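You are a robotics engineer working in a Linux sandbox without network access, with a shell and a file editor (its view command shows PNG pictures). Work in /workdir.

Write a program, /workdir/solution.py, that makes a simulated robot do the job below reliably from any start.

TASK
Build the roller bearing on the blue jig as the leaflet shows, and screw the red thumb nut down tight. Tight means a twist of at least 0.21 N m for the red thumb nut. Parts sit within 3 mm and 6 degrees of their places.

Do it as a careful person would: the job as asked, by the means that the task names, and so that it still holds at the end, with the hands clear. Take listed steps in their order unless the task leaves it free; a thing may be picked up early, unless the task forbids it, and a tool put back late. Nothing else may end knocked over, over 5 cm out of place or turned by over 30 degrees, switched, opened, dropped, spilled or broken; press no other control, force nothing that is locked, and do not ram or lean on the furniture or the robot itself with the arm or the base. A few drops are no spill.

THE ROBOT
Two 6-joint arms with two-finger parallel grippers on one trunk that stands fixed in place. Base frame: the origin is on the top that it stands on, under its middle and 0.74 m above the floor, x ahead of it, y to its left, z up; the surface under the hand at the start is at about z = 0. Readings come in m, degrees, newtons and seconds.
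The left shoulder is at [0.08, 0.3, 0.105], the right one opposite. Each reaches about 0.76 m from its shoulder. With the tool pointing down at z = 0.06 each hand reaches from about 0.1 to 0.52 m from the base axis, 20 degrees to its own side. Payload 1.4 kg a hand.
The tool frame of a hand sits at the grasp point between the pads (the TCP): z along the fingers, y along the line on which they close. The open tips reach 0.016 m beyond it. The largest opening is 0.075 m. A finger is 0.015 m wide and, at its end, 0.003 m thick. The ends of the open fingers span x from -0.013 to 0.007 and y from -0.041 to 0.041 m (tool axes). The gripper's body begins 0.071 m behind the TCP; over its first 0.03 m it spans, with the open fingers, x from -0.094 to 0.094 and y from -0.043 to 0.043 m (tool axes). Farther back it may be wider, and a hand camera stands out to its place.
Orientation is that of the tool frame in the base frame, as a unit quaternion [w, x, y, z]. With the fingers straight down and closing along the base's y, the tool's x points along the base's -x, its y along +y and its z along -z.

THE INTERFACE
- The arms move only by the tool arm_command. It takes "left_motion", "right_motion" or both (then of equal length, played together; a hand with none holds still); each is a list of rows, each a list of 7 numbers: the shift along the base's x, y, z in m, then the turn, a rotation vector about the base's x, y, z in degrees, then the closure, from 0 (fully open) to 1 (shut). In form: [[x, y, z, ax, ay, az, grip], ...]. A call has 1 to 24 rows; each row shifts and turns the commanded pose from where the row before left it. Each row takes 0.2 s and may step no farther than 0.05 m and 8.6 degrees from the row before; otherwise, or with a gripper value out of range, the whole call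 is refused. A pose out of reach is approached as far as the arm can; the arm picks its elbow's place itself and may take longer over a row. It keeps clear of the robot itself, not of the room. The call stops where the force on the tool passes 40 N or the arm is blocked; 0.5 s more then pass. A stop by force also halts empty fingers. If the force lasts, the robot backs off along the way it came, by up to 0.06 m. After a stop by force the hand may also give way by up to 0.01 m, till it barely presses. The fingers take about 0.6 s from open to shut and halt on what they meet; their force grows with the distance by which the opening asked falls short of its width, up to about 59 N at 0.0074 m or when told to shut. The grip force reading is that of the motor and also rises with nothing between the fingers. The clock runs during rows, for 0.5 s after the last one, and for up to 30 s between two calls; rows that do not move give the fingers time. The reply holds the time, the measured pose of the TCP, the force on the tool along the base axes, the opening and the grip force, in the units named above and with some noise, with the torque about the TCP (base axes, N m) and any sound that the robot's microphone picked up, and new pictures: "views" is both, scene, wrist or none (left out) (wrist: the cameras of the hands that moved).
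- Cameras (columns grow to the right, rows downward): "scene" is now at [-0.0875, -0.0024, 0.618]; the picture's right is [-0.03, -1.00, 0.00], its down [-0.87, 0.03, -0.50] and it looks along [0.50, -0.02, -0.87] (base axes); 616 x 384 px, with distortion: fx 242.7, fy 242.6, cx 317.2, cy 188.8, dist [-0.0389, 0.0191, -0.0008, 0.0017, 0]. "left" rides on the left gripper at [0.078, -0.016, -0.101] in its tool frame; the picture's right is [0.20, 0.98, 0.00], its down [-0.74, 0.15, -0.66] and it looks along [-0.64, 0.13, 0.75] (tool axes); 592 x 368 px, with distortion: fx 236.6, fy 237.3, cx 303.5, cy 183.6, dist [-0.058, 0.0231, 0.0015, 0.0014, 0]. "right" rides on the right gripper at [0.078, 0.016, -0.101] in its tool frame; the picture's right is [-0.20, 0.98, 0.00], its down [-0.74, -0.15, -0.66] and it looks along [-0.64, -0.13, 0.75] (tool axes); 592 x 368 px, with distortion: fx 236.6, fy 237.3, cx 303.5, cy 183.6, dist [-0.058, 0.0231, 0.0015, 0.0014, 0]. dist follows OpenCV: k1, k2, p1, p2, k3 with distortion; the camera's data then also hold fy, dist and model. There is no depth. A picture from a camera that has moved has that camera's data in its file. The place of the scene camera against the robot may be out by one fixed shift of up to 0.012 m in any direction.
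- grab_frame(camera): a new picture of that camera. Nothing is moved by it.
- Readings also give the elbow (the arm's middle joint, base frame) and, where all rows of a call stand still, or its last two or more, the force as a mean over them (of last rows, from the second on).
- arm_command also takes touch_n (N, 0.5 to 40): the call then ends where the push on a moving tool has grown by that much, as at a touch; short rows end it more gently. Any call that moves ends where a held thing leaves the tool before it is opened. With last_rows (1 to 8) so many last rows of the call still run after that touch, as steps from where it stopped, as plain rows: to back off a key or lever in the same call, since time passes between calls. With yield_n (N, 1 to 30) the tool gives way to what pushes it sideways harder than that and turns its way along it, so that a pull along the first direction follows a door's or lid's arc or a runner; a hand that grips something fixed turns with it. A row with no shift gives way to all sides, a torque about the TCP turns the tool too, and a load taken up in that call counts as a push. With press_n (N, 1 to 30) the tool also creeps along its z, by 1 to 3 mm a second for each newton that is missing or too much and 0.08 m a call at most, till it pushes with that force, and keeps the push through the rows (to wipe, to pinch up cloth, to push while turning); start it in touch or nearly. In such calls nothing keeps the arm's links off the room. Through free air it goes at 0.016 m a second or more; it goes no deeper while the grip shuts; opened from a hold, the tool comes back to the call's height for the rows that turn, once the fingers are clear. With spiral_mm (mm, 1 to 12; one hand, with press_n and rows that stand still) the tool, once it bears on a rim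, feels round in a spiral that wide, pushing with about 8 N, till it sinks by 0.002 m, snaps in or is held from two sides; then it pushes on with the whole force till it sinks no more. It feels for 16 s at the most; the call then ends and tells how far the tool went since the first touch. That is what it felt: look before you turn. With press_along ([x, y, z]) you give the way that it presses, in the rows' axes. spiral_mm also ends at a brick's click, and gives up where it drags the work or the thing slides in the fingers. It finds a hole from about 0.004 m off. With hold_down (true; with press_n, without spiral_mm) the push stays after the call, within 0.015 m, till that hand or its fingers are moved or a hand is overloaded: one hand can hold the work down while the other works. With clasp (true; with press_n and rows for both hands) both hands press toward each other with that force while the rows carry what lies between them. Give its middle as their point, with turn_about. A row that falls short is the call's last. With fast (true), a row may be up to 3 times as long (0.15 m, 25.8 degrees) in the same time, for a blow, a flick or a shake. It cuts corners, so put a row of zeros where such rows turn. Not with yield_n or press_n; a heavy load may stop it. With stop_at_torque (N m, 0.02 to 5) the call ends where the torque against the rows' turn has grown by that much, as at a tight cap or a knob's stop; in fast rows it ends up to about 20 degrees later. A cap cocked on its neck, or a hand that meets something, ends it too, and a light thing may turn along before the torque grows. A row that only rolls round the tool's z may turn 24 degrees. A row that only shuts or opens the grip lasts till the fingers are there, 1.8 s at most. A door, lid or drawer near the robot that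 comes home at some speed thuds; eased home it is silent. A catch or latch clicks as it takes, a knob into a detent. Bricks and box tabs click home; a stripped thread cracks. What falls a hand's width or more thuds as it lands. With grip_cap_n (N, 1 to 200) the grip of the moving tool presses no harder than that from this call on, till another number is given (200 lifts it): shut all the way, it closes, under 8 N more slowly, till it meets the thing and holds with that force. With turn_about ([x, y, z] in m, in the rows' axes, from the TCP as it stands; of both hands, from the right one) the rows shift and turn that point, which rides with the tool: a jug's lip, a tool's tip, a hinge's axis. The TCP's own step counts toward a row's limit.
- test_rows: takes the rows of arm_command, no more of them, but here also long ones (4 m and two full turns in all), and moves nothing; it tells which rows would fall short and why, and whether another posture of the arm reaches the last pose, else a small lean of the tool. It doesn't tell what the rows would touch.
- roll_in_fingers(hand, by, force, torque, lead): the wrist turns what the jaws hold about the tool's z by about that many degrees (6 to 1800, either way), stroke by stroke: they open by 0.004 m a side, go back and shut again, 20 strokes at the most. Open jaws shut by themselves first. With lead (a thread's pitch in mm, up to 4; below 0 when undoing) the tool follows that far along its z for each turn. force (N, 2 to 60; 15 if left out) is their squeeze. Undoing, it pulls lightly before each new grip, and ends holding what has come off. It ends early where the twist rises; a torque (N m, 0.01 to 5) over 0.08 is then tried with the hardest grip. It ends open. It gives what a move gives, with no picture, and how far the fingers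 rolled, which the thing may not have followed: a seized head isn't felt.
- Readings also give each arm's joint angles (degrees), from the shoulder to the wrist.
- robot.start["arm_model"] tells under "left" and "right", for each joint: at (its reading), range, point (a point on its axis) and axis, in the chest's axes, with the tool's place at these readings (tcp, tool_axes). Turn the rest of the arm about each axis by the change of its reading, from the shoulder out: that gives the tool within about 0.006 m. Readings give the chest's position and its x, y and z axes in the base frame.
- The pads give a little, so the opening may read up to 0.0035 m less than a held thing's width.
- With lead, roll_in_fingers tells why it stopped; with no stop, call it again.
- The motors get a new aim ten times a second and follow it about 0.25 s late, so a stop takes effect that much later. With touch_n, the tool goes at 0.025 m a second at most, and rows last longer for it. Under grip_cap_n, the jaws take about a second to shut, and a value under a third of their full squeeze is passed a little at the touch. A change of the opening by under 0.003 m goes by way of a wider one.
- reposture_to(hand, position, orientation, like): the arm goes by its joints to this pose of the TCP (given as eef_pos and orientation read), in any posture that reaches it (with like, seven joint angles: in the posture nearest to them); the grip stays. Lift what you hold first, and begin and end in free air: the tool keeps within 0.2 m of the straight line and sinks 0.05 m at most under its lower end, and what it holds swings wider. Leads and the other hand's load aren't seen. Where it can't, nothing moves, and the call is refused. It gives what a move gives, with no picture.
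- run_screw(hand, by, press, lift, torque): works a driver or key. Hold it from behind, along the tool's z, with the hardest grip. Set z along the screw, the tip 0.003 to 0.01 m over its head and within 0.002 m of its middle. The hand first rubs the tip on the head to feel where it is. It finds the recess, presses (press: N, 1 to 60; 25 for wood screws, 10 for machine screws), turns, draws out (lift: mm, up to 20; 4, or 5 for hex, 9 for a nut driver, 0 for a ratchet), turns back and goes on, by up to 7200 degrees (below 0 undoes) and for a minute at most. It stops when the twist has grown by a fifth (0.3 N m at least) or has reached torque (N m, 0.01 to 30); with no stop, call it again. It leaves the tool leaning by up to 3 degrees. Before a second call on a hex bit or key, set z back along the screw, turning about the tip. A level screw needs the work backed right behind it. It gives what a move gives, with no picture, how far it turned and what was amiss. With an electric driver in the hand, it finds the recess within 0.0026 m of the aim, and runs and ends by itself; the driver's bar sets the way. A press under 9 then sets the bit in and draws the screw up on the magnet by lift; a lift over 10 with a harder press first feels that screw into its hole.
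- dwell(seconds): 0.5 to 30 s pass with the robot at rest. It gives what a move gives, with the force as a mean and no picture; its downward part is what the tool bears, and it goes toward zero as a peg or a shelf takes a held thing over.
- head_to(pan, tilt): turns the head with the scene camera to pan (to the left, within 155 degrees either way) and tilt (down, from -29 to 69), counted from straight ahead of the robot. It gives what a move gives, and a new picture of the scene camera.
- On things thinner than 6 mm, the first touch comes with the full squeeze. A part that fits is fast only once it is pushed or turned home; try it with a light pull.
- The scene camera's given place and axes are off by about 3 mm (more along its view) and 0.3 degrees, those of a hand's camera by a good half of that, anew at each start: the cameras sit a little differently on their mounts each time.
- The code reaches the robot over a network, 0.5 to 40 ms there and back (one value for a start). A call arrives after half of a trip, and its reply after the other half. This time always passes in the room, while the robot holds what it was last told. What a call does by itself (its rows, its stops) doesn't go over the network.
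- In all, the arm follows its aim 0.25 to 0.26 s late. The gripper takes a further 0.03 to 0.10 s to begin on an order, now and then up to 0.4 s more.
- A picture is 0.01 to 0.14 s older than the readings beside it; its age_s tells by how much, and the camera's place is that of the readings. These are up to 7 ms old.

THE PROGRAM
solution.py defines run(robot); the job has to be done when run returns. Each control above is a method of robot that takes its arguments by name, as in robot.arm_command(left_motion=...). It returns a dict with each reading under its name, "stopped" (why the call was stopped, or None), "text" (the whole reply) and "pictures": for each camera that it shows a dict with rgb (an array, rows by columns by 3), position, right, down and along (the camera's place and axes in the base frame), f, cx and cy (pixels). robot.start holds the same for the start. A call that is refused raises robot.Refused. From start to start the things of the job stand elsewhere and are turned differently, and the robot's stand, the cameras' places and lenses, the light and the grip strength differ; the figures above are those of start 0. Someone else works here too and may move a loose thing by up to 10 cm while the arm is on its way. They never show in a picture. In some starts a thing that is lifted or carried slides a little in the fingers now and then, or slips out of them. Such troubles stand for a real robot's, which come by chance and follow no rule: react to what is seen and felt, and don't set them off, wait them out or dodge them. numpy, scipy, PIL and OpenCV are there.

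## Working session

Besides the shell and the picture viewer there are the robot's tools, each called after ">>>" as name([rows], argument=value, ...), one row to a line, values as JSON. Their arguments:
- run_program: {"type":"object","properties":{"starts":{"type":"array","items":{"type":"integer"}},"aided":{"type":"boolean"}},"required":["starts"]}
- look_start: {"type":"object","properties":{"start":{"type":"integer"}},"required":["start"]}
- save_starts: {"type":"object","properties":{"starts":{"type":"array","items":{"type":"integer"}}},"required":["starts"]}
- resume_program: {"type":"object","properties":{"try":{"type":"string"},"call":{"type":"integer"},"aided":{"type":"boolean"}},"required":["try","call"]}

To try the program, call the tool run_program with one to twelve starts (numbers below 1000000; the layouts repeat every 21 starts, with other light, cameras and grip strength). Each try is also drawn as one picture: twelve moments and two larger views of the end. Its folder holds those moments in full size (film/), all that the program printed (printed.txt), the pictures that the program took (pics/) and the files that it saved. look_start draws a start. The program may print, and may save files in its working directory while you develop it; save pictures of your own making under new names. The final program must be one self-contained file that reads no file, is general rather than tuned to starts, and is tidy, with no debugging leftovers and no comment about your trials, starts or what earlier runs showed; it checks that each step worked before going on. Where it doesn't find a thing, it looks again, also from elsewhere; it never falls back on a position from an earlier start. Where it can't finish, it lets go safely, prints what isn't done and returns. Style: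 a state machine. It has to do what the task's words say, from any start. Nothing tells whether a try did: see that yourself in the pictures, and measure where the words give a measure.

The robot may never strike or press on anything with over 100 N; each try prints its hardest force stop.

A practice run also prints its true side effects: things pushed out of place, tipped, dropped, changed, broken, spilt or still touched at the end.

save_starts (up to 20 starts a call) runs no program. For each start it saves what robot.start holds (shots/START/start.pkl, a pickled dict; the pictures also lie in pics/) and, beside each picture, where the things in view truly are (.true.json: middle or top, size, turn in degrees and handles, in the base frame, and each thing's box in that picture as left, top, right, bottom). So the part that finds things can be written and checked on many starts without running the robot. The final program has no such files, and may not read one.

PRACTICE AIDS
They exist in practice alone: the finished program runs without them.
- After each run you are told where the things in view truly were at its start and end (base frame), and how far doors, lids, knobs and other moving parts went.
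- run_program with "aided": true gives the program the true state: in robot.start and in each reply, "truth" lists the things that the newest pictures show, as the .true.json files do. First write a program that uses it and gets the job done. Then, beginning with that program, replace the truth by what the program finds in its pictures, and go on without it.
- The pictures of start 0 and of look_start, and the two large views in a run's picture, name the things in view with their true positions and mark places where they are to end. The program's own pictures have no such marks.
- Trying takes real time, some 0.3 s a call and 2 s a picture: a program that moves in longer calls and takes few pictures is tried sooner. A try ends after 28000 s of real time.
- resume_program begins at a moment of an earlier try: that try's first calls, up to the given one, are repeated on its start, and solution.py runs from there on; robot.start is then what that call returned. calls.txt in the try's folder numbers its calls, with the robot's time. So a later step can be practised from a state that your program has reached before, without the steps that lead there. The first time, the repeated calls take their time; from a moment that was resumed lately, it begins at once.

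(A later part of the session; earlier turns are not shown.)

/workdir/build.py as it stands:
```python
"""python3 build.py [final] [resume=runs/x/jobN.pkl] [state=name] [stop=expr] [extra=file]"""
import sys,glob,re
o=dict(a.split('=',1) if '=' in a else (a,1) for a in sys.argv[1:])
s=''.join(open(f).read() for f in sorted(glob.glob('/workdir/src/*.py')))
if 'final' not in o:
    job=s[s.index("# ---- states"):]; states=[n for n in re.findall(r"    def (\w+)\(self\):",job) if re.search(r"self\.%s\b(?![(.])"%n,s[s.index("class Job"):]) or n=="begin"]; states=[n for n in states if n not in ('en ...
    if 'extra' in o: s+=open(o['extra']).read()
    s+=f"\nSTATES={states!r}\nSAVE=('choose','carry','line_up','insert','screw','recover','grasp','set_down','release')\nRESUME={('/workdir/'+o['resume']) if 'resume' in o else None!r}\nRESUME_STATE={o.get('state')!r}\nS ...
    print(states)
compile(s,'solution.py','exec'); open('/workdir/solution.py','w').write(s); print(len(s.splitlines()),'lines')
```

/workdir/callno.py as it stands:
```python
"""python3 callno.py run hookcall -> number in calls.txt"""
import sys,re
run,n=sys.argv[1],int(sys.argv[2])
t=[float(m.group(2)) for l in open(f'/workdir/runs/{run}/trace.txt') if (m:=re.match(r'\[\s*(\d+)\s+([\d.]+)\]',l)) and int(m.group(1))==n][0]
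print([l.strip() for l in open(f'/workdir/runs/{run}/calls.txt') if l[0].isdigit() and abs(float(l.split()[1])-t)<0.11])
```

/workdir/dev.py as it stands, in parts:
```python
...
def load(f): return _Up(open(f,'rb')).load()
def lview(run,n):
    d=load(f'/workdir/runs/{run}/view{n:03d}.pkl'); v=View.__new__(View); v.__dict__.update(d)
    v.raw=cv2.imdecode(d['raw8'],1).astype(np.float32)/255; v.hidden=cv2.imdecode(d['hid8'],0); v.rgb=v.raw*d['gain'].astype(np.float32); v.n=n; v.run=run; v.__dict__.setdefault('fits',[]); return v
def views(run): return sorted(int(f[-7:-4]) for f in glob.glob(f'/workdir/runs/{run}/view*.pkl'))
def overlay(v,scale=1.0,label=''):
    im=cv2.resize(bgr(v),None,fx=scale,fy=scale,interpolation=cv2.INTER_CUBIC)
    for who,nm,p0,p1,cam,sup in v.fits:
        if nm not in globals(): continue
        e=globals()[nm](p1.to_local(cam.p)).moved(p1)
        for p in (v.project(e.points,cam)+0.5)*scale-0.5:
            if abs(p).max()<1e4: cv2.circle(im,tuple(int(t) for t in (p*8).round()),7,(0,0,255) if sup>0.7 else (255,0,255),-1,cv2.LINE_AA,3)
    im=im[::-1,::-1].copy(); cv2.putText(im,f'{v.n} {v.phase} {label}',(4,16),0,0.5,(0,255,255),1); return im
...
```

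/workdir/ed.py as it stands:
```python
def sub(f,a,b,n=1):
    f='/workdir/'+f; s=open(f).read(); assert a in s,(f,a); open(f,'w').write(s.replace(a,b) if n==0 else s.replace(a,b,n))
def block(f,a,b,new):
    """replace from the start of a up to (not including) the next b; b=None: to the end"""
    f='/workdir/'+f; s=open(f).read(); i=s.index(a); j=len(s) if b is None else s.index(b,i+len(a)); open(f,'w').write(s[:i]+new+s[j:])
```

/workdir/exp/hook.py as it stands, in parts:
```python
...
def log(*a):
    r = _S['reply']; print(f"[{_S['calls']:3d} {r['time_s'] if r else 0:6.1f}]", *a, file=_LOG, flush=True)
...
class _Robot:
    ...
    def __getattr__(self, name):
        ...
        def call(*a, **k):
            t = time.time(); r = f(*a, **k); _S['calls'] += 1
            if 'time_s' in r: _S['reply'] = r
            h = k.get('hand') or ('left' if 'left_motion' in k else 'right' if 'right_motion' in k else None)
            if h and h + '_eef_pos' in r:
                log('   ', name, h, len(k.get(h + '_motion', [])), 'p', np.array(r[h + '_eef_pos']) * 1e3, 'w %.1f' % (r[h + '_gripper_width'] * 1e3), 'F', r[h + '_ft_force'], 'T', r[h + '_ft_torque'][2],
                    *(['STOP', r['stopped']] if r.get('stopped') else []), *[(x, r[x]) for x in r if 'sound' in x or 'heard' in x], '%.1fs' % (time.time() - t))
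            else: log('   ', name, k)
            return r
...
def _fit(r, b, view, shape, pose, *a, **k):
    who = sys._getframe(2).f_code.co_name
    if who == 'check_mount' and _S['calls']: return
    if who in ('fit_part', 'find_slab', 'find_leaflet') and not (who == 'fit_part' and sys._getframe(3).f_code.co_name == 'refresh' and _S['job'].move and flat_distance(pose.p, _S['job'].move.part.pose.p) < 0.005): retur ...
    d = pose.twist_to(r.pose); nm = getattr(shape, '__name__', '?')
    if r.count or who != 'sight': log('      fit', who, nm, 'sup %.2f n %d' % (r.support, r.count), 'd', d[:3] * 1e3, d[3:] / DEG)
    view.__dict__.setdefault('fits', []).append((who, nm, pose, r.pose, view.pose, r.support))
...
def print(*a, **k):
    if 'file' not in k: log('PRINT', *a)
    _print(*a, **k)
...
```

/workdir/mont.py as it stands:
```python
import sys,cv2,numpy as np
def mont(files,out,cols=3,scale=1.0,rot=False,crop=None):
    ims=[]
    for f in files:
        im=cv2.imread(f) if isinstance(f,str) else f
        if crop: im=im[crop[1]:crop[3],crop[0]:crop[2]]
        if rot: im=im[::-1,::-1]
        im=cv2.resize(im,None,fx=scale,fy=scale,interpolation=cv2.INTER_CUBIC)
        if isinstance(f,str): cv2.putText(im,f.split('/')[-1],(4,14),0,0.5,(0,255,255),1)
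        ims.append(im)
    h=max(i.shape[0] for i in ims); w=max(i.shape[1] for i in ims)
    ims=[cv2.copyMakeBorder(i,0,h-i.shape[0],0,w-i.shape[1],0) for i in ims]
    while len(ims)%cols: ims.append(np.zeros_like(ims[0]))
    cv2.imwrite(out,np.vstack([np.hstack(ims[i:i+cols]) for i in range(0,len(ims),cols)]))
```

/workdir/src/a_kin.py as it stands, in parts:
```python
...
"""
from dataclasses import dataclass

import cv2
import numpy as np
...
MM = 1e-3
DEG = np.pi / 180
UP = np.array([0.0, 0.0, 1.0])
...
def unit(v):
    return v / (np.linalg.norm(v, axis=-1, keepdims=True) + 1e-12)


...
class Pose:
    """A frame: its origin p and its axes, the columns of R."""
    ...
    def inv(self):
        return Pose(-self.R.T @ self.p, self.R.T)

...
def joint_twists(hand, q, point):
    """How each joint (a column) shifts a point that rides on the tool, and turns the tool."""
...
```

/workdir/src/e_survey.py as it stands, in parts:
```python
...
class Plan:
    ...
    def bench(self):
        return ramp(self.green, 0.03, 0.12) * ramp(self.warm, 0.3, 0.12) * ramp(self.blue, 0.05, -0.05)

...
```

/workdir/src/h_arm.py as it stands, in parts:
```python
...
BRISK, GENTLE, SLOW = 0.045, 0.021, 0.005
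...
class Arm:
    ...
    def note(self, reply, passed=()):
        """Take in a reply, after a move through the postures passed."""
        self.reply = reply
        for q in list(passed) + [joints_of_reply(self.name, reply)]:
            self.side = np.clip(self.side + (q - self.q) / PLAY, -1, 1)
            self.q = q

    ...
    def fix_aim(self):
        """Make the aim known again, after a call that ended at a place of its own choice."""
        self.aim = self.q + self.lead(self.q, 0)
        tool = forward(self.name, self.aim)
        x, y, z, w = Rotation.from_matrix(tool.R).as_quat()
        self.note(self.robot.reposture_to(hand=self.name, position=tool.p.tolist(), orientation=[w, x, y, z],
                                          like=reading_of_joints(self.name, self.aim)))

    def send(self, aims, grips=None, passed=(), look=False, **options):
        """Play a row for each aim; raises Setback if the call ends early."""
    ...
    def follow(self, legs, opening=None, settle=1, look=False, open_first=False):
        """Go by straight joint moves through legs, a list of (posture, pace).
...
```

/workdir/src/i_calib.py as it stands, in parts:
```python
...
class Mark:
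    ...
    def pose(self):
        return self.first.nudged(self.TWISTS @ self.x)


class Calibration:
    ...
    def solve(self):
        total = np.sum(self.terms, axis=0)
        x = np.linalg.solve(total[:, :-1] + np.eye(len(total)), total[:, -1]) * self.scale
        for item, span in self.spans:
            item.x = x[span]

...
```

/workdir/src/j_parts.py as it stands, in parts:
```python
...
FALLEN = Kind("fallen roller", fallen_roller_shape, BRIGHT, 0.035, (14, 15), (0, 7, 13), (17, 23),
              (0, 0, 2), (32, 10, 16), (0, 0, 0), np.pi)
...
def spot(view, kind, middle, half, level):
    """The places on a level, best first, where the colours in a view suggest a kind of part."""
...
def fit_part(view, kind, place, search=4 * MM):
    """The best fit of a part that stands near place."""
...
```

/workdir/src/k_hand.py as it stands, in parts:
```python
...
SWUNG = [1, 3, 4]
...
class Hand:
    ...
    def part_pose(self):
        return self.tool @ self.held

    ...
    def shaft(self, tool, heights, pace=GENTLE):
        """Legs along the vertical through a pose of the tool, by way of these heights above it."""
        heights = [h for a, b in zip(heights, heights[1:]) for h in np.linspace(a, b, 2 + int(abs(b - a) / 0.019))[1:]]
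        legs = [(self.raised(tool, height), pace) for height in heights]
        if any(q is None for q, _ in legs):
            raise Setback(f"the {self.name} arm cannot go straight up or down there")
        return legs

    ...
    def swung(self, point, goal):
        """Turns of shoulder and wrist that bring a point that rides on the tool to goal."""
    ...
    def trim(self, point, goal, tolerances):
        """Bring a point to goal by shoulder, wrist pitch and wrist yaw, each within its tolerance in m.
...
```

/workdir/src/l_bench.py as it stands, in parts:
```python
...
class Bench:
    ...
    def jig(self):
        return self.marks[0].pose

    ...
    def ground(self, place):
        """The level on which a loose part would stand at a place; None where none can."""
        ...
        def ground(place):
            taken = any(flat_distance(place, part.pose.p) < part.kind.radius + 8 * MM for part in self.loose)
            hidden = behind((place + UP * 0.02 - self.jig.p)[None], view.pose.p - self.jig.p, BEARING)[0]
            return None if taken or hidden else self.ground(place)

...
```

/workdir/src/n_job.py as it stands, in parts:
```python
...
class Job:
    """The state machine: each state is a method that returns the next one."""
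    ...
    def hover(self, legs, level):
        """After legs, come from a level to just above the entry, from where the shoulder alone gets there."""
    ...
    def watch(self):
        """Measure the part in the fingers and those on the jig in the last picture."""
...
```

```bash
cd /workdir; python3 - <<'E'
from ed import *
sub('src/a_kin.py','from dataclasses import dataclass\n','from dataclasses import dataclass\nfrom functools import partial\n')
sub('exp/hook.py',"nm = getattr(shape, '__name__', '?')","nm = getattr(shape, '__name__', 'cage_shape')")
E
cat > exp/x_s.py <<'E'
def _tr(job):
    T=job.hand.arm.reply.get('truth') or []
    P=job.hand.part_pose.p
    r=[t for t in T if 'roller' in t['name'] and np.hypot(*(np.array(t['centre'])-P)[:2])<0.012]
    c=[t for t in T if 'cage' in t['name']]
    return [(np.array(t['centre'])*1e3,t['tilt']) for t in r],[(np.array(t['centre'][:2])*1e3,t['yaw']) for t in c]
def _exp(self):
    hand=self.hand; arm=hand.arm
    trials=[(s,o) for o in [(0,0),(2.5,0),(0,2.5),(1.5,-3),(-2.5,1)] for s in ('slide','spiral')][1:]
    for strat,(r,t) in trials:
        self.watch()
        entry=self.entry(); out=unit((entry.p-self.bench.jig.p)*[1,1,0]); tan=np.cross(UP,out); F=np.array([out,tan,UP])
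        goal=entry.p+(out*r+tan*t)*MM
        hand.trim(hand.part_pose.p, goal, np.array([np.inf, 0.35, 0.3]) * MM)
        tool = Pose(goal, hand.part_pose.R) @ hand.held.inv()
        start = arm.links + hand.swung(hand.part_pose.p, goal - UP * 2 * MM) * [0, 1, 0, 0, 0, 0]
        legs=[(start, SLOW)] + hand.shaft(tool, [-2 * MM, -10*MM], SLOW)
        arm.follow(legs, settle=2)
        def rel(): return F@(hand.part_pose.p-entry.p)*1e3
        log('XX trial',strat,(r,t),'first',rel(),'F',arm.reply[arm.name+'_ft_force'])
        if rel()[2]>-7.5:
            if strat=='slide':
                base=legs[-1][0]; slope=joint_twists(hand.name,base,hand.part_pose.p)[:3,SWUNG]
                on_ring=rel()[2]>0
                for d in ([(4,0),(7,0)] if on_ring else [])+[(-3,0),(-6,0),(-4,3),(-4,6),(-4,9),(-4,-3),(-4,-6),(-4,-9)]:
                    q=base.copy(); q[SWUNG]+=np.linalg.solve(slope,(out*d[0]+tan*d[1])*MM)
                    arm.follow([(q,GENTLE)],settle=1)
                    log('XX    slide',d,rel(),'F',arm.reply[arm.name+'_ft_force'])
                    if rel()[2]<-7.5: break
            else:
                rep=self.robot.arm_command(**{arm.name+'_motion':[[0,0,0,0,0,0,1]]*2},press_n=2,spiral_mm=5)
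                arm.note(rep); arm.aim=None
                log('XX    spiral',rel(),rep['stopped'],rep['text'][:400].replace('\n',' | '))
        if arm.aim is None: arm.fix_aim()
        arm.send([arm.aim],look=True)
        log('XX    end',rel(),_tr(self))
        self.hover([], hand.part_pose.p[2])
        log('XX    up',rel(),_tr(self))
    return None
Job.line_up=_exp
E
python3 callno.py 027_start109 59; python3 build.py resume=runs/027_start109/job059.pkl extra=exp/x_s.py
```

```text
['59 156.4 s arm_command']
['begin', 'survey', 'scan', 'choose', 'approach', 'grasp', 'set_down', 'carry', 'line_up', 'insert', 'screw', 'regrip', 'release', 'inspect', 'press', 'recover', 'finish', 'give_up']
2402 lines
```

>>> resume_program(try="027_start109", call=59, aided=true)

```text
start 109: the program ran to its end; ended at 361 s after 111 calls; force stops 0; side effects: rb roller is still touched; picture: runs/028_start109/film.png
truly, at the start (base frame, m): bearing roller middle [0.318, 0.066, 0.013], turned 87.0 degrees; bearing roller middle [0.236, 0.153, 0.013], turned 171.0 degrees; bearing roller middle [0.448, 0.04, 0.013], turned -78.0 degrees; bearing roller middle [0.359, -0.06, 0.013], turned -38.0 degrees; bearing roller middle [0.325, -0.158, 0.013], turned -61.0 degrees; bearing roller middle [0.183, 0.183, 0.013], turned -175.0 degrees; bearing roller middle [0.264, 0.115, 0.013], turned -95.0 degrees; bearing roller middle [0.078, -0.102, 0.013], turned -96.0 degrees; bearing roller middle [0.389, 0.296, 0.013], turned 84.0 degrees; bearing roller middle [0.428, -0.066, 0.013], turned -77.0 degrees; bearing roller middle [0.093, 0.112, 0.013], turned -168.0 degrees; bearing roller middle [0.146, 0.092, 0.013], turned -74.0 degrees; ribbed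 inner ring middle [0.383, 0.487, 0.016], turned 19.0 degrees; brass cage middle [0.535, 0.123, 0.013], turned -102.0 degrees; wide outer ring middle [0.618, 0.423, 0.018], turned -47.0 degrees; thin angle ring middle [0.319, 0.357, 0.007], turned 149.0 degrees
truly, at the end (base frame, m): bearing roller middle [0.318, 0.066, 0.013], turned 87.0 degrees; bearing roller middle [0.236, 0.153, 0.013], turned 171.0 degrees; bearing roller middle [0.448, 0.04, 0.013], turned -78.0 degrees; bearing roller middle [0.359, -0.06, 0.013], turned -38.0 degrees; bearing roller middle [0.325, -0.158, 0.013], turned -61.0 degrees; bearing roller middle [0.183, 0.183, 0.013], turned -175.0 degrees; bearing roller middle [0.264, 0.115, 0.013], turned -95.0 degrees; bearing roller middle [0.409, 0.164, 0.062], turned 23.0 degrees; bearing roller middle [0.389, 0.296, 0.013], turned 84.0 degrees; bearing roller middle [0.428, -0.066, 0.013], turned -77.0 degrees; bearing roller middle [0.093, 0.112, 0.013], turned -168.0 degrees; bearing roller middle [0.146, 0.092, 0.013], turned -74.0 degrees; ribbed inner ring middle [0.382, 0.141, 0.028], turned -41.0 degrees; brass cage middle [0.383, 0.14, 0.025], turned 11.0 degrees; thin angle ring middle [0.319, 0.357, 0.007], turned 149.0 degrees; clamp disc middle [0.202, -0.211, 0.005], turned -150.0 degrees
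calls 170 built 2
```

```bash
cd /workdir; grep "XX\|PRINT\|Trace\|Error" runs/028*/trace.txt | cut -c1-330 | sed 's/array//g'
```

```text
[ 65  164.4] XX trial spiral (0, 0) first [ 0.23  2.6  -5.45] F [-0.5, 1.0, 0.9]
[ 66  182.2] XX    spiral [  1.78  -3.84 -15.32] stopped in row 2 (left hand): it sank and bears again, or is held from two sides; the commanded pose is now the measured one time_s: 182.2 | left_eef_pos: [0.4111, 0.1646, 0.0544] | left_orientation: [0.013, -0.265, 0.964, -0.012] | left_ft_force: [1.7, -0.5, 4.6] | left_mean forc
[ 68  183.7] XX    end [  2.14  -3.66 -15.19] ([(([410., 166.,  41.]), 2)], [(([383., 141.]), 13.0)])
[ 69  186.1] XX    up [ 1.29 -0.23  6.03] ([(([408., 168.,  62.]), 1)], [(([383., 141.]), 13.0)])
[ 76  195.6] XX trial slide (2.5, 0) first [  2.57   0.51 -11.88] F [1.2, 0.4, 0.7]
[ 77  196.4] XX    end [  2.57   0.51 -11.88] ([(([409., 167.,  44.]), 2)], [(([382., 141.]), 14.0)])
[ 78  198.9] XX    up [ 0.56 -0.95  5.52] ([(([409., 165.,  61.]), 2)], [(([383., 141.]), 14.0)])
[ 80  202.7] XX trial spiral (2.5, 0) first [  2.57   1.06 -10.94] F [2.3, -1.1, -0.7]
[ 81  203.4] XX    end [  2.53   1.12 -10.98] ([(([409., 168.,  44.]), 2)], [(([382., 142.]), 14.0)])
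[ 82  206.0] XX    up [ 1.06 -0.41  5.96] ([(([409., 165.,  61.]), 2)], [(([382., 142.]), 14.0)])
[ 91  217.7] XX trial slide (0, 2.5) first [-0.55  4.25 -3.45] F [0.4, -0.4, 2.9]
[ 92  218.9] XX    slide (-3, 0) [-1.09  4.15 -3.86] F [-0.7, 0.5, 2.3]
[ 93  220.0] XX    slide (-6, 0) [-1.24  4.15 -3.85] F [-0.5, 1.6, 2.0]
[ 94  221.4] XX    slide (-4, 3) [-0.94  4.68 -3.82] F [-1.3, 0.3, 1.7]
[ 95  222.5] XX    slide (-4, 6) [-0.54  5.08 -3.77] F [-0.6, 0.9, 2.9]
[ 96  223.7] XX    slide (-4, 9) [-0.65  5.61 -3.76] F [-0.2, -0.4, 1.8]
[ 97  225.0] XX    slide (-4, -3) [-0.65  4.27 -3.75] F [-0.3, 1.2, 3.1]
[ 98  226.2] XX    slide (-4, -6) [-1.16  3.96 -3.91] F [-2.0, 1.4, 2.1]
[ 99  227.5] XX    slide (-4, -9) [-1.36  3.52 -4.  ] F [-1.5, 0.8, 1.1]
[100  228.3] XX    end [-1.27  3.5  -3.93] ([(([404., 170.,  51.]), 2)], [(([382., 142.]), 14.0)])
[101  230.4] XX    up [0.42 0.81 6.14] ([(([407., 169.,  60.]), 2)], [(([382., 142.]), 14.0)])
[110  242.2] XX trial spiral (0, 2.5) first [ 0.32  4.39 -3.36] F [0.9, -0.5, 2.7]
[111  258.9] XX    spiral [ -1.16  -2.35 -10.24] None time_s: 258.9 | left_eef_pos: [0.4092, 0.1616, 0.0577] | left_orientation: [0.023, -0.258, 0.966, 0.001] | left_ft_force: [-1.7, 1.8, -1.2] | left_mean force: [0.03, 0.56, 3.37] | left_ft_torque: [0.03, 0.05, -0.06] | left_gripper_width: 0.0137 | left_finger_force: 55.7 | lef
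[113  260.4] XX    end [-0.5  -2.21 -9.65] ([(([409., 165.,  45.]), 2)], [(([383., 141.]), 13.0)])
[114  262.8] XX    up [ 0.66 -0.64  5.95] ([(([408., 166.,  60.]), 2)], [(([383., 141.]), 13.0)])
[117  267.7] XX trial slide (1.5, -3) first [ 0.84 -3.48 -3.39] F [1.2, -1.1, 3.7]
[118  269.0] XX    slide (-3, 0) [ 0.18 -4.04 -3.69] F [1.5, 0.2, 2.6]
[119  270.2] XX    slide (-6, 0) [-1.65 -4.81 -3.8 ] F [0.0, 0.8, 3.3]
[120  271.5] XX    slide (-4, 3) [-1.23 -4.32 -3.73] F [2.0, -0.4, 3.0]
[121  272.6] XX    slide (-4, 6) [-1.15 -3.93 -3.79] F [1.3, -0.5, 4.1]
[122  273.8] XX    slide (-4, 9) [-1.1  -3.4  -3.77] F [0.8, 0.1, 4.5]
[123  275.1] XX    slide (-4, -3) [-1.09 -4.4  -3.8 ] F [0.3, 0.4, 4.9]
[124  276.3] XX    slide (-4, -6) [-1.77 -5.01 -3.87] F [-0.4, 1.7, 3.2]
[125  277.4] XX    slide (-4, -9) [-1.78 -5.46 -3.93] F [-0.8, 1.8, 2.3]
[126  278.2] XX    end [-1.76 -5.55 -3.94] ([(([411., 162.,  51.]), 4)], [(([383., 141.]), 13.0)])
[127  280.3] XX    up [ 1.27 -1.4   7.1 ] ([(([411., 166.,  61.]), 3)], [(([383., 141.]), 13.0)])
[134  289.8] XX trial spiral (1.5, -3) first [ 2.22 -3.32 -3.5 ] F [0.6, 0.4, 3.6]
[135  306.5] XX    spiral [  2.62 -12.7   -3.85] None time_s: 306.5 | left_eef_pos: [0.4191, 0.1553, 0.0641] | left_orientation: [0.025, -0.26, 0.965, -0.009] | left_ft_force: [0.2, 2.1, 4.5] | left_mean force: [-0.4, 0.75, 3.58] | left_ft_torque: [0.02, 0.07, -0.04] | left_gripper_width: 0.0137 | left_finger_force: 54.7 | left_
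[137  308.0] XX    end [  2.54 -12.22  -3.11] ([(([419., 158.,  51.]), 3)], [(([382., 140.]), 12.0)])
[138  310.2] XX    up [ 1.1  -0.83  7.05] ([(([410., 164.,  61.]), 3)], [(([382., 140.]), 12.0)])
[147  322.1] XX trial slide (-2.5, 1) first [-2.52  0.67  0.96] F [1.2, 0.1, 5.8]
[148  323.2] XX    slide (4, 0) [-2.85  0.4   0.48] F [-0.4, 0.8, 6.3]
[149  324.4] XX    slide (7, 0) [-2.81  0.38  0.57] F [0.0, 0.3, 5.3]
[150  325.7] XX    slide (-3, 0) [-3.68 -0.02  0.6 ] F [-1.3, 2.0, 4.5]
[151  326.9] XX    slide (-6, 0) [-4.6  -0.36  0.62] F [-0.3, 1.4, 5.0]
[152  328.2] XX    slide (-4, 3) [-4.29 -0.09  0.62] F [-0.2, 0.2, 6.1]
[153  329.5] XX    slide (-4, 6) [-3.92  0.45  0.6 ] F [1.6, 0.2, 5.7]
[154  330.7] XX    slide (-4, 9) [-3.9   0.97  0.63] F [-0.3, 0.0, 5.6]
[155  332.0] XX    slide (-4, -3) [-4.79 -0.29  0.68] F [-0.4, 2.2, 5.1]
[156  333.2] XX    slide (-4, -6) [-5.14 -0.71  0.64] F [1.1, 1.0, 4.8]
[157  334.3] XX    slide (-4, -9) [-6.51 -3.14  0.76] F [-0.5, 1.0, 6.1]
[158  335.1] XX    end [-6.63 -3.25  0.77] ([(([406., 160.,  56.]), 3)], [(([382., 140.]), 12.0)])
[159  337.2] XX    up [1.4  0.35 5.69] ([(([410., 167.,  60.]), 3)], [(([382., 140.]), 12.0)])
[166  346.6] XX trial spiral (-2.5, 1) first [-1.79  1.24  0.86] F [0.6, 0.4, 4.9]
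[167  357.0] XX    spiral [  2.39   0.47 -12.7 ] stopped in row 2 (left hand): it sank and bears again, or is held from two sides; the commanded pose is now the measured one time_s: 357.0 | left_eef_pos: [0.4103, 0.1651, 0.0551] | left_orientation: [0.028, -0.27, 0.962, -0.022] | left_ft_force: [0.8, -1.0, -0.5] | left_mean forc
[169  358.5] XX    end [  2.31   0.28 -12.41] ([(([410., 166.,  42.]), 4)], [(([382., 140.]), 12.0)])
[170  361.0] XX    up [ 0.11 -0.76  7.56] ([(([409., 164.,  62.]), 3)], [(([383., 140.]), 11.0)])
```

```bash
cd /workdir; for r in 027_start105 027_start109 013_start1 013_start9; do echo $r; grep -A3 "== insert" runs/$r/trace.txt | grep -A1 "arm_command" | grep -v "^--" | paste - - | sed 's/.*F \[\([^]]*\)\].*mm \[\([^]]*\)\].*/\1 | \2/' | awk '{printf "%s/%s ", $3, $NF} END {print ""}'; done
```

```text
027_start105
-1.8/-1.85 1.2/2.82 7.8/17.59 0.8/3.26 -0.6/0.17 0.2/1.1 0.2/-0.26 -0.1/0.16 -0.6/2.87 0.7/1.56 3.3/8.65 4.0/8.44 1.2/6.58 0.8/-1.39 3.0/8.62 3.9/8.6 3.2/8.73 3.1/8.36 3.4/8.36 3.1/8.16 2.8/8.45 2.9/6.49 3.5/8.74 2.5/8.39 3.1/8.33 3.5/8.35 3.6/8.16 1.2/4.37 1.4/9.34 1.3/8.73 1.0/8.66 1.1/7.77 -0.2/-1.11 
027_start109
-1.8/-1.48 1.0/2.87 -0.6/-1.45 0.0/0.05 -0.6/1.36 0.4/-0.15 0.7/1.25 0.7/-0. 4.6/8.12 2.3/6.62 5.7/6.68 6.9/12.72 0.4/-1.25 -0.5/-2.23 -0.1/-0.33 0.1/-0.26 
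013_start1
67.4]/4.0s 129.4]/3.7s 188.9]/9.4s arm_command/3.5s arm_command/4.2s arm_command/4.2s arm_command/5.9s 
013_start9
77.8]/3.4s 136.0]/4.2s 189.4]/4.8s arm_command/4.2s 
```

```bash
cd /workdir; grep -n "== insert\|== screw" -A3 runs/024_start1/trace.txt | cut -c1-150 | head -20; python3 - <<'E'
from dev import *
ims=[]
for run,n in (('027_start105',278),('027_start105',339),('027_start109',291),('027_start109',285),('027_start105',409),('027_start105',424)):
    N=views(run); n=min(N,key=lambda k:abs(k-n)); v=lview(run,n); ims.append(overlay(v,1.08,run)); 
    print(run,n,[(np.array(t['centre'])*1e3,t['tilt'],t['yaw']) for t in v.truth if 'roller' in t['name'] and t['tilt']>5])
cv2.imwrite('v/a.png',np.vstack([np.hstack(ims[k:k+2]) for k in (0,2,4)]))
E
```

```text
93:[315  720.4] == insert 17
94-[315  720.4]       swung [ 1.52 -0.01 -0.01] part-goal [ 0.44 -0.26  8.02] tilt [-1.76  0.5 ] q [-34.33  18.92  -3.29  73.31  -0.12  -4.2 ]
95-[316  722.8]     arm_command left 9 p [321.4 117.   93.1] w 30.3 F [1.7, 0.8, 2.2] T -0.04 3.5s
96-[316  722.8]       miss [ 0.03 -0.27 -0.26  0.04  0.12  0.18] mm [ 1.28 -0.09  2.43]
97:[316  722.8] == screw 17
98-[317  724.7]     arm_command left 6 p [322.  116.3  92.7] w 30.3 F [-0.5, -0.6, 3.2] T 0.07 3.5s
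99-[317  724.7]       miss [ 0.17 -1.15 -0.42  0.32 -0.05 -0.63] mm [ 0.81 -0.2   7.76]
100-[318  726.7]     arm_command left 7 p [321.9 115.3  92.9] w 30.3 F [0.1, 0.1, 4.7] T 0.03 3.2s
--
115:[325  744.0] == screw 17
116-[326  745.8]     arm_command left 6 p [318.1 116.6  90.4] w 30.1 F [0.2, -1.1, 1.2] T 0.05 3.9s
117-[326  745.8]       miss [-0.03 -0.72  0.06  0.18 -0.03 -0.97] mm [-0.27 -0.23  3.47]
118-[327  747.7]     arm_command left 7 p [317.  116.4  90.3] w 30.1 F [-0.3, 1.2, 1.3] T 0.06 4.1s
--
141:[338  771.8] == screw 17
142-[339  773.6]     arm_command left 6 p [317.7 115.9  89.1] w 30.3 F [-1.1, 0.4, 0.4] T 0.05 3.4s
143-[339  773.6]       miss [-0.04 -0.46  0.04  0.2  -0.07 -1.24] mm [-0.22 -0.45  2.24]
144-[340  775.6]     arm_command left 7 p [316.9 116.4  88.9] w 30.3 F [0.7, 0.6, 0.6] T 0.04 3.8s
--
167:[351  799.5] == screw 17
027_start105 278 [(array([189.,   2.,  13.]), 127, -14.0), (array([236.,  33.,  19.]), 90, 36.0)]
027_start105 339 [(array([189.,   2.,  13.]), 127, -14.0), (array([236.,  32.,  19.]), 90, 37.0)]
027_start109 291 [(array([269.,  93.,   7.]), 90, -133.0), (array([272., 116.,   7.]), 90, 45.0)]
027_start109 285 [(array([269.,  93.,   7.]), 90, -133.0), (array([272., 116.,   7.]), 90, 45.0)]
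027_start105 409 [(array([236.,  32.,  19.]), 90, 37.0)]
027_start105 424 [(array([236.,  32.,  19.]), 90, 37.0)]
```

View /workdir/v/a.png

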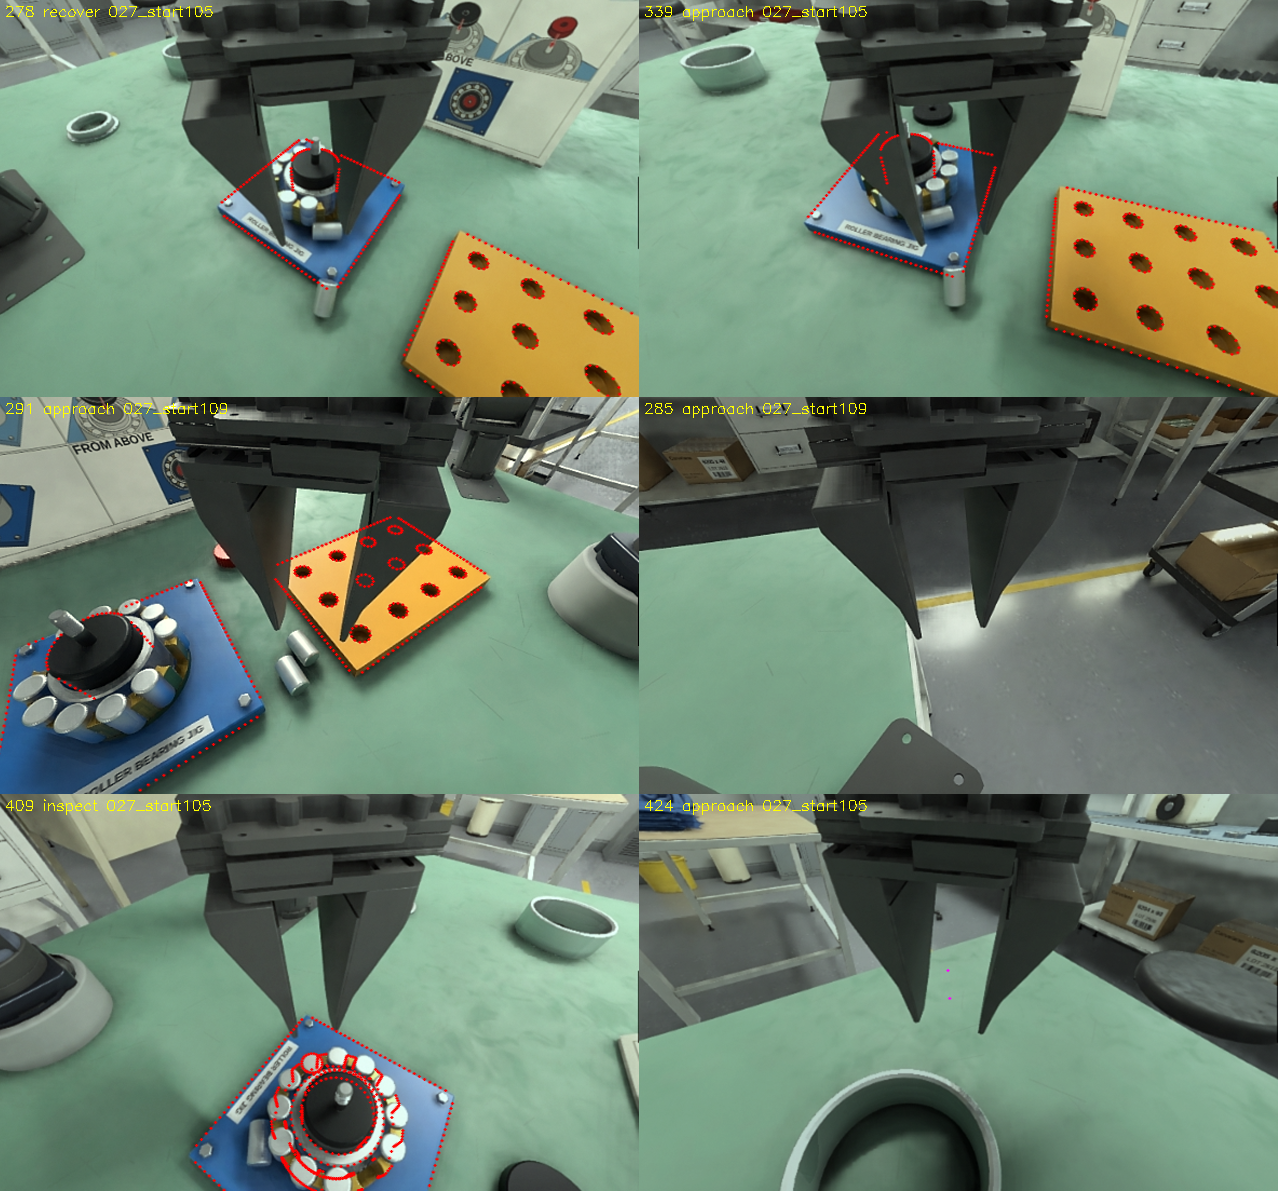

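```bash
cd /workdir; cat src/e_survey.py | sed -n 1,75p; cat src/g_space.py; python3 - <<'E'
from dev import *
run='027_start109'
job,name,n=load(f'runs/{run}/job289.pkl'); v=lview(run,291); b=job.bench
print([(p.kind.name,p.pose.p*1e3) for p in b.loose])
for pl in spot(v,FALLEN,np.array([.255,.115,0]),(0.12,0.12),0.0)[:12]:
    f=fit_part(v,FALLEN,pl); print(pl*1e3,b.ground(pl),f.support,f.count,f.pose.p*1e3,f.pose.yaw/DEG)
E
```

```text
# --------------------------------------------------------------------------
# Finding things on the bench
# --------------------------------------------------------------------------


def ramp(x, low, high):
    return np.clip((x - low) / (high - low), 0, 1)


class Plan:
    """A view laid flat on the level z, with soft maps of what colour each cell is."""

    def __init__(self, view, z, middle=(0.4, 0.0), half=(0.52, 0.78), cell=2 * MM):
        self.z, self.cell = z, cell
        self.corner = np.array(middle[:2]) - half
        x, y = (self.corner[k] + cell * np.arange(int(2 * half[k] / cell) + 1) for k in (0, 1))
        self.points = np.stack(np.broadcast_arrays(x[:, None], y[None, :], z), -1)
        pixels = view.project(self.points)
        self.seen = view.shows(pixels) & (view.pose.to_local(self.points)[..., 2] > 0.03)
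        self.rgb = view.sample(pixels)
        r, g, b = np.moveaxis(np.log(self.rgb + 0.03), -1, 0)
        self.light = self.rgb.mean(2)
        self.green, self.blue, self.warm, self.red = g - (r + b) / 2, b - g, r - b, r - g

    def bench(self):
        return ramp(self.green, 0.03, 0.12) * ramp(self.warm, 0.3, 0.12) * ramp(self.blue, 0.05, -0.05)

    def kernel(self, inside, reach):
        """A mean over the cells for which inside(x, y) holds."""
        t = np.arange(-int(reach / self.cell) - 1, int(reach / self.cell) + 2) * self.cell
        mask = inside(t[:, None], t[None, :]).astype(np.float32)
        return mask / mask.sum()

    def ring(self, bore, radius):
        return self.kernel(lambda x, y: (np.hypot(x, y) >= bore) & (np.hypot(x, y) <= radius), radius)

    def total(self, layer, kernel):
        return cv2.filter2D((layer * self.seen).astype(np.float32), -1, kernel, borderType=cv2.BORDER_CONSTANT)

    def mean(self, layer, kernel, least=0.5):
        """The mean of layer under the kernel, pulled to zero where too little of it is seen."""
        return self.total(layer, kernel) / np.maximum(self.total(1, kernel), least)

    def peaks(self, score, least, apart, most):
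        size = 2 * int(apart / self.cell) + 1
        i, j = np.nonzero((score >= least) & (score == ndimage.maximum_filter(score, size)))
        order = np.argsort(-score[i, j])[:most]
        return [(self.points[a, b] * [1, 1, 0], float(score[a, b])) for a, b in zip(i[order], j[order])]


ON_BENCH = np.array([10 * MM, 10 * MM, 0.1 * MM, 0.001, 0.001, 0.1])


def find_slab(view, shape, layer_of, radius, turn):
    """The best pose of a coloured plate whose outline repeats after turn."""
    plan = Plan(view, PLATE_TOP, cell=4 * MM)
    layer = layer_of(plan)
    score = plan.mean(layer, plan.ring(0.02, radius)) * (0.3 + plan.mean(plan.bench(), plan.ring(1.5 * radius, 1.8 * radius)))
    best = None
    for place, _ in plan.peaks(score, 0.2, 0.06, 3):
        shifts, tries = grid_shifts(0.024, 2 * MM), []
        for yaw in np.arange(0, turn, 3 * DEG):
            pose = Pose(place, rot_z(yaw))
            scores = match_scores(view, shape(pose.to_local(view.pose.p))[::2].moved(pose), shifts)
            tries.append((scores.max(), yaw, shifts[scores.argmax()]))
        _, yaw, shift = max(tries, key=lambda t: t[0])
        fit = fit_outline(view, shape, Pose(place + shift, rot_z(yaw)), ON_BENCH, reaches=(2, 1.5, 1.5))
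        if fit.support > 0.6 and (best is None or fit.count > best.count):
            best = fit
    return best and upright(best.pose)


def upright(pose, z=0.0):


# --------------------------------------------------------------------------
# Free space and ways through it
# --------------------------------------------------------------------------

CLUTTER_TOP = 0.04


def hand_points(opening):
    """Points all over the hand, in the tool's frame."""
    z = np.array([16.5, 11, 6, 0, -6, -12, -20, -30, -41, -52, -62]) * MM
    x0, x1, thick = (np.interp(-z, -FINGER_SECTIONS[:, 0], FINGER_SECTIONS[:, k]) for k in (1, 2, 3))
    fingers = [np.c_[x0 + (x1 - x0) * along, s * (opening / 2 + thick * across), z]
               for along in (0, 0.33, 0.67, 1) for across in (0, 1) for s in (1, -1)]
    body = block(np.linspace(-0.094, 0.012, 5), np.linspace(-0.066, 0.066, 5), (-0.066, -0.12))
    camera = block((0.04, 0.07, 0.096), (-0.04, 0, 0.04), (-0.08, -0.135))
    return np.vstack(fingers + [body, camera])


def capsule_gap(points, a, b, radius):
    t = np.clip(((points - a) * (b - a)).sum(-1) / ((b - a) ** 2).sum(-1), 0, 1)
    return np.linalg.norm(points - a - t[..., None] * (b - a), axis=-1) - radius


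class Space:
    """What an arm must not touch; each obstacle gives the points' distances from it."""

    def __init__(self, floor=0.0):
        self.obstacles = [lambda p: p[..., 2] - floor]
        self.add_capsule(*TRUNK_AXIS, TRUNK_RADIUS)
        self.add_column(np.zeros(3), TRUNK_FOOT, 0.05)

    def add_capsule(self, a, b, radius):
        self.obstacles.append(lambda p: capsule_gap(p, a, b, radius))

    def add_column(self, place, radius, top):
        self.obstacles.append(lambda p: np.maximum(np.hypot(p[..., 0] - place[0], p[..., 1] - place[1]) - radius,
                                                   p[..., 2] - top))

    def add_slab(self, pose, half, top):
        self.obstacles.append(lambda p: np.maximum((np.abs(pose.to_local(p)[..., :2]) - half).max(-1), p[..., 2] - top))

    def add_leaflet(self, pose, margin):
        top = LEAFLET_SLANT * np.cos(LEAFLET_LEAN)
        normals = np.array([(-np.cos(LEAFLET_LEAN), 0, np.sin(LEAFLET_LEAN)), (1, 0, 0), (0, 1, 0), (0, -1, 0), (0, 0, 1)])
        sides = np.array([0, LEAFLET_DEPTH, LEAFLET_HALF, LEAFLET_HALF, top]) + margin
        self.obstacles.append(lambda p: (pose.to_local(p) @ normals.T - sides).max(-1))

    def add_arm(self, hand, q):
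        tool = forward(hand, q)
        for capsule in arm_capsules(hand, q):
            self.add_capsule(*capsule)
        self.add_capsule(*tool.to_world(np.array([(-0.05, 0, -0.1), (0.05, 0, -0.1)])), 0.075)
        self.add_capsule(*tool.to_world(np.array([(-0.01, 0, -0.06), (0.0, 0, -0.01)])), 0.05)

    def gap(self, points):
        return np.min([obstacle(points) for obstacle in self.obstacles], axis=0)

    def room(self, hand, postures, points):
        """The least gap between the obstacles and an arm with these points on its tool."""
        tools, links = zip(*((forward(hand, q), arm_capsules(hand, q)) for q in postures))
        cloud = np.array([tool.to_world(points) for tool in tools])
        a, b, radius = (np.array([[capsule[k] for capsule in arm] for arm in links]) for k in range(3))
        beads = a[:, 2:, None] + (b - a)[:, 2:, None] * np.linspace(0, 1, 4)[:, None]
        own = [capsule_gap(cloud, a[:, k, None], b[:, k, None], radius[0, k] - 9 * MM).min() for k in (0, 1)]
        return min(self.gap(cloud).min(), (self.gap(beads) - radius[:, 2:, None]).min(), *own)


def between(a, b, step):
    """Postures from a (left out) to b, no joint turning by more than step at a time."""
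    count = max(1, int(np.ceil(np.abs((b - a) / step).max())))
    return [a + (b - a) * k / count for k in range(1, count + 1)]


JOINT_COST = np.array([1.0, 1.0, 0.8, 0.5, 0.5, 0.25])


def find_way(space, hand, start, goal, points, margin=0.012):
    """Postures that lead from start to goal by straight joint moves; None if there are none."""
    margin = min(margin, space.room(hand, [start, goal], points) - 2 * MM)

    def free(a, b):
        postures = between(a, b, 3 * DEG / JOINT_COST)
        return all(space.room(hand, part, points) >= margin for part in (postures[::-4], postures))

    def length(way):
        return sum(np.linalg.norm((b - a) * JOINT_COST) for a, b in zip([start] + way, way))

    def drawn_in(swing, roll):
        for reach, height, pitch in ((0.3, 0.16, 10), (0.36, 0.2, 30), (0.24, 0.15, 0), (0.3, 0.25, 30), (0.4, 0.38, 70)):
            q = inverse(hand, Pose(arm_base(hand) * [1, 1, 0] + heading(swing) * reach + UP * height,
                                   tool_axes(swing, pitch * DEG)))
            if joint_room(q) > 0:
                yield np.r_[q[:5], roll]

    if free(start, goal):
        return [goal]
    middle = (start + goal) / 2
    ways = [[middle - np.array([0, 1, 0, 0, 0, 0]) * lift * DEG, goal] for lift in (5, 10, 20)]
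    ways += [[via, goal] for q in (start, middle, goal) for via in drawn_in(q[0], q[5])]
    ways += [[a, b, goal] for a, b in zip(drawn_in(start[0], start[5]), drawn_in(goal[0], goal[5]))]
    ways += [[a, b, goal] for a, b in zip(drawn_in(start[0], 0.0), drawn_in(goal[0], 0.0))]
    return next((way for way in sorted(ways, key=length) if all(map(free, [start] + way, way))), None)
[('clamp disc', array([ 196.8838, -209.4692,    0.    ])), ('outer ring', array([614.7157, 423.5726,   0.    ])), ('angle ring', array([314.6696, 357.3617,   0.    ])), ('thumb nut', array([364.6007,   2.0704,   0.    ])), ('roller', array([254.7876, 115.6724,   0.    ])), ('roller', array([256.263 ,  91.9314,   0.    ]))]
[269.  91.   0.] 0.0 0.9444444444444444 34 [265.0001  94.3035   0.0354] 137.3233133725348
[269. 117.   0.] 0.0 1.0 36 [267.3714 117.3196   0.0426] 133.88423978101716
[221.  93.   0.] 0.012 0.7586206896551724 22 [224.5065  92.0639  -0.0074] 134.60970976105213
[251.  69.   0.] 0.012 0.40625 13 [251.8903  64.6125   0.0018] 135.15416221102944
[311. 165.   0.] 0.012 0.6388888888888888 23 [314.3018 164.4989  -0.015 ] 49.31166678748135
[287. 185.   0.] 0.0 0.2857142857142857 6 [285.4191 186.2815  -0.0001] 109.80878129201783
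[293. 137.   0.] 0.012 0.5555555555555556 20 [292.3679 138.9994  -0.0059] 137.6967108181024
[139.  59.   0.] 0.0 0.19444444444444445 7 [140.8583  58.7343  -0.0001] 54.014482750602824
[235. 125.   0.] 0.0 0.2222222222222222 8 [236.9068 123.8638  -0.0004] 4.7996418192956884
[361. 149.   0.] None 0.6388888888888888 23 [359.9353 146.0471   0.0062] 164.47985883961988
[183.  59.   0.] 0.012 0.4166666666666667 15 [185.2294  56.7559  -0.0025] 45.06853008928922
[263. 153.   0.] 0.0 0.16666666666666666 6 [265.4152 153.0588   0.0001] 95.21800314869743
```

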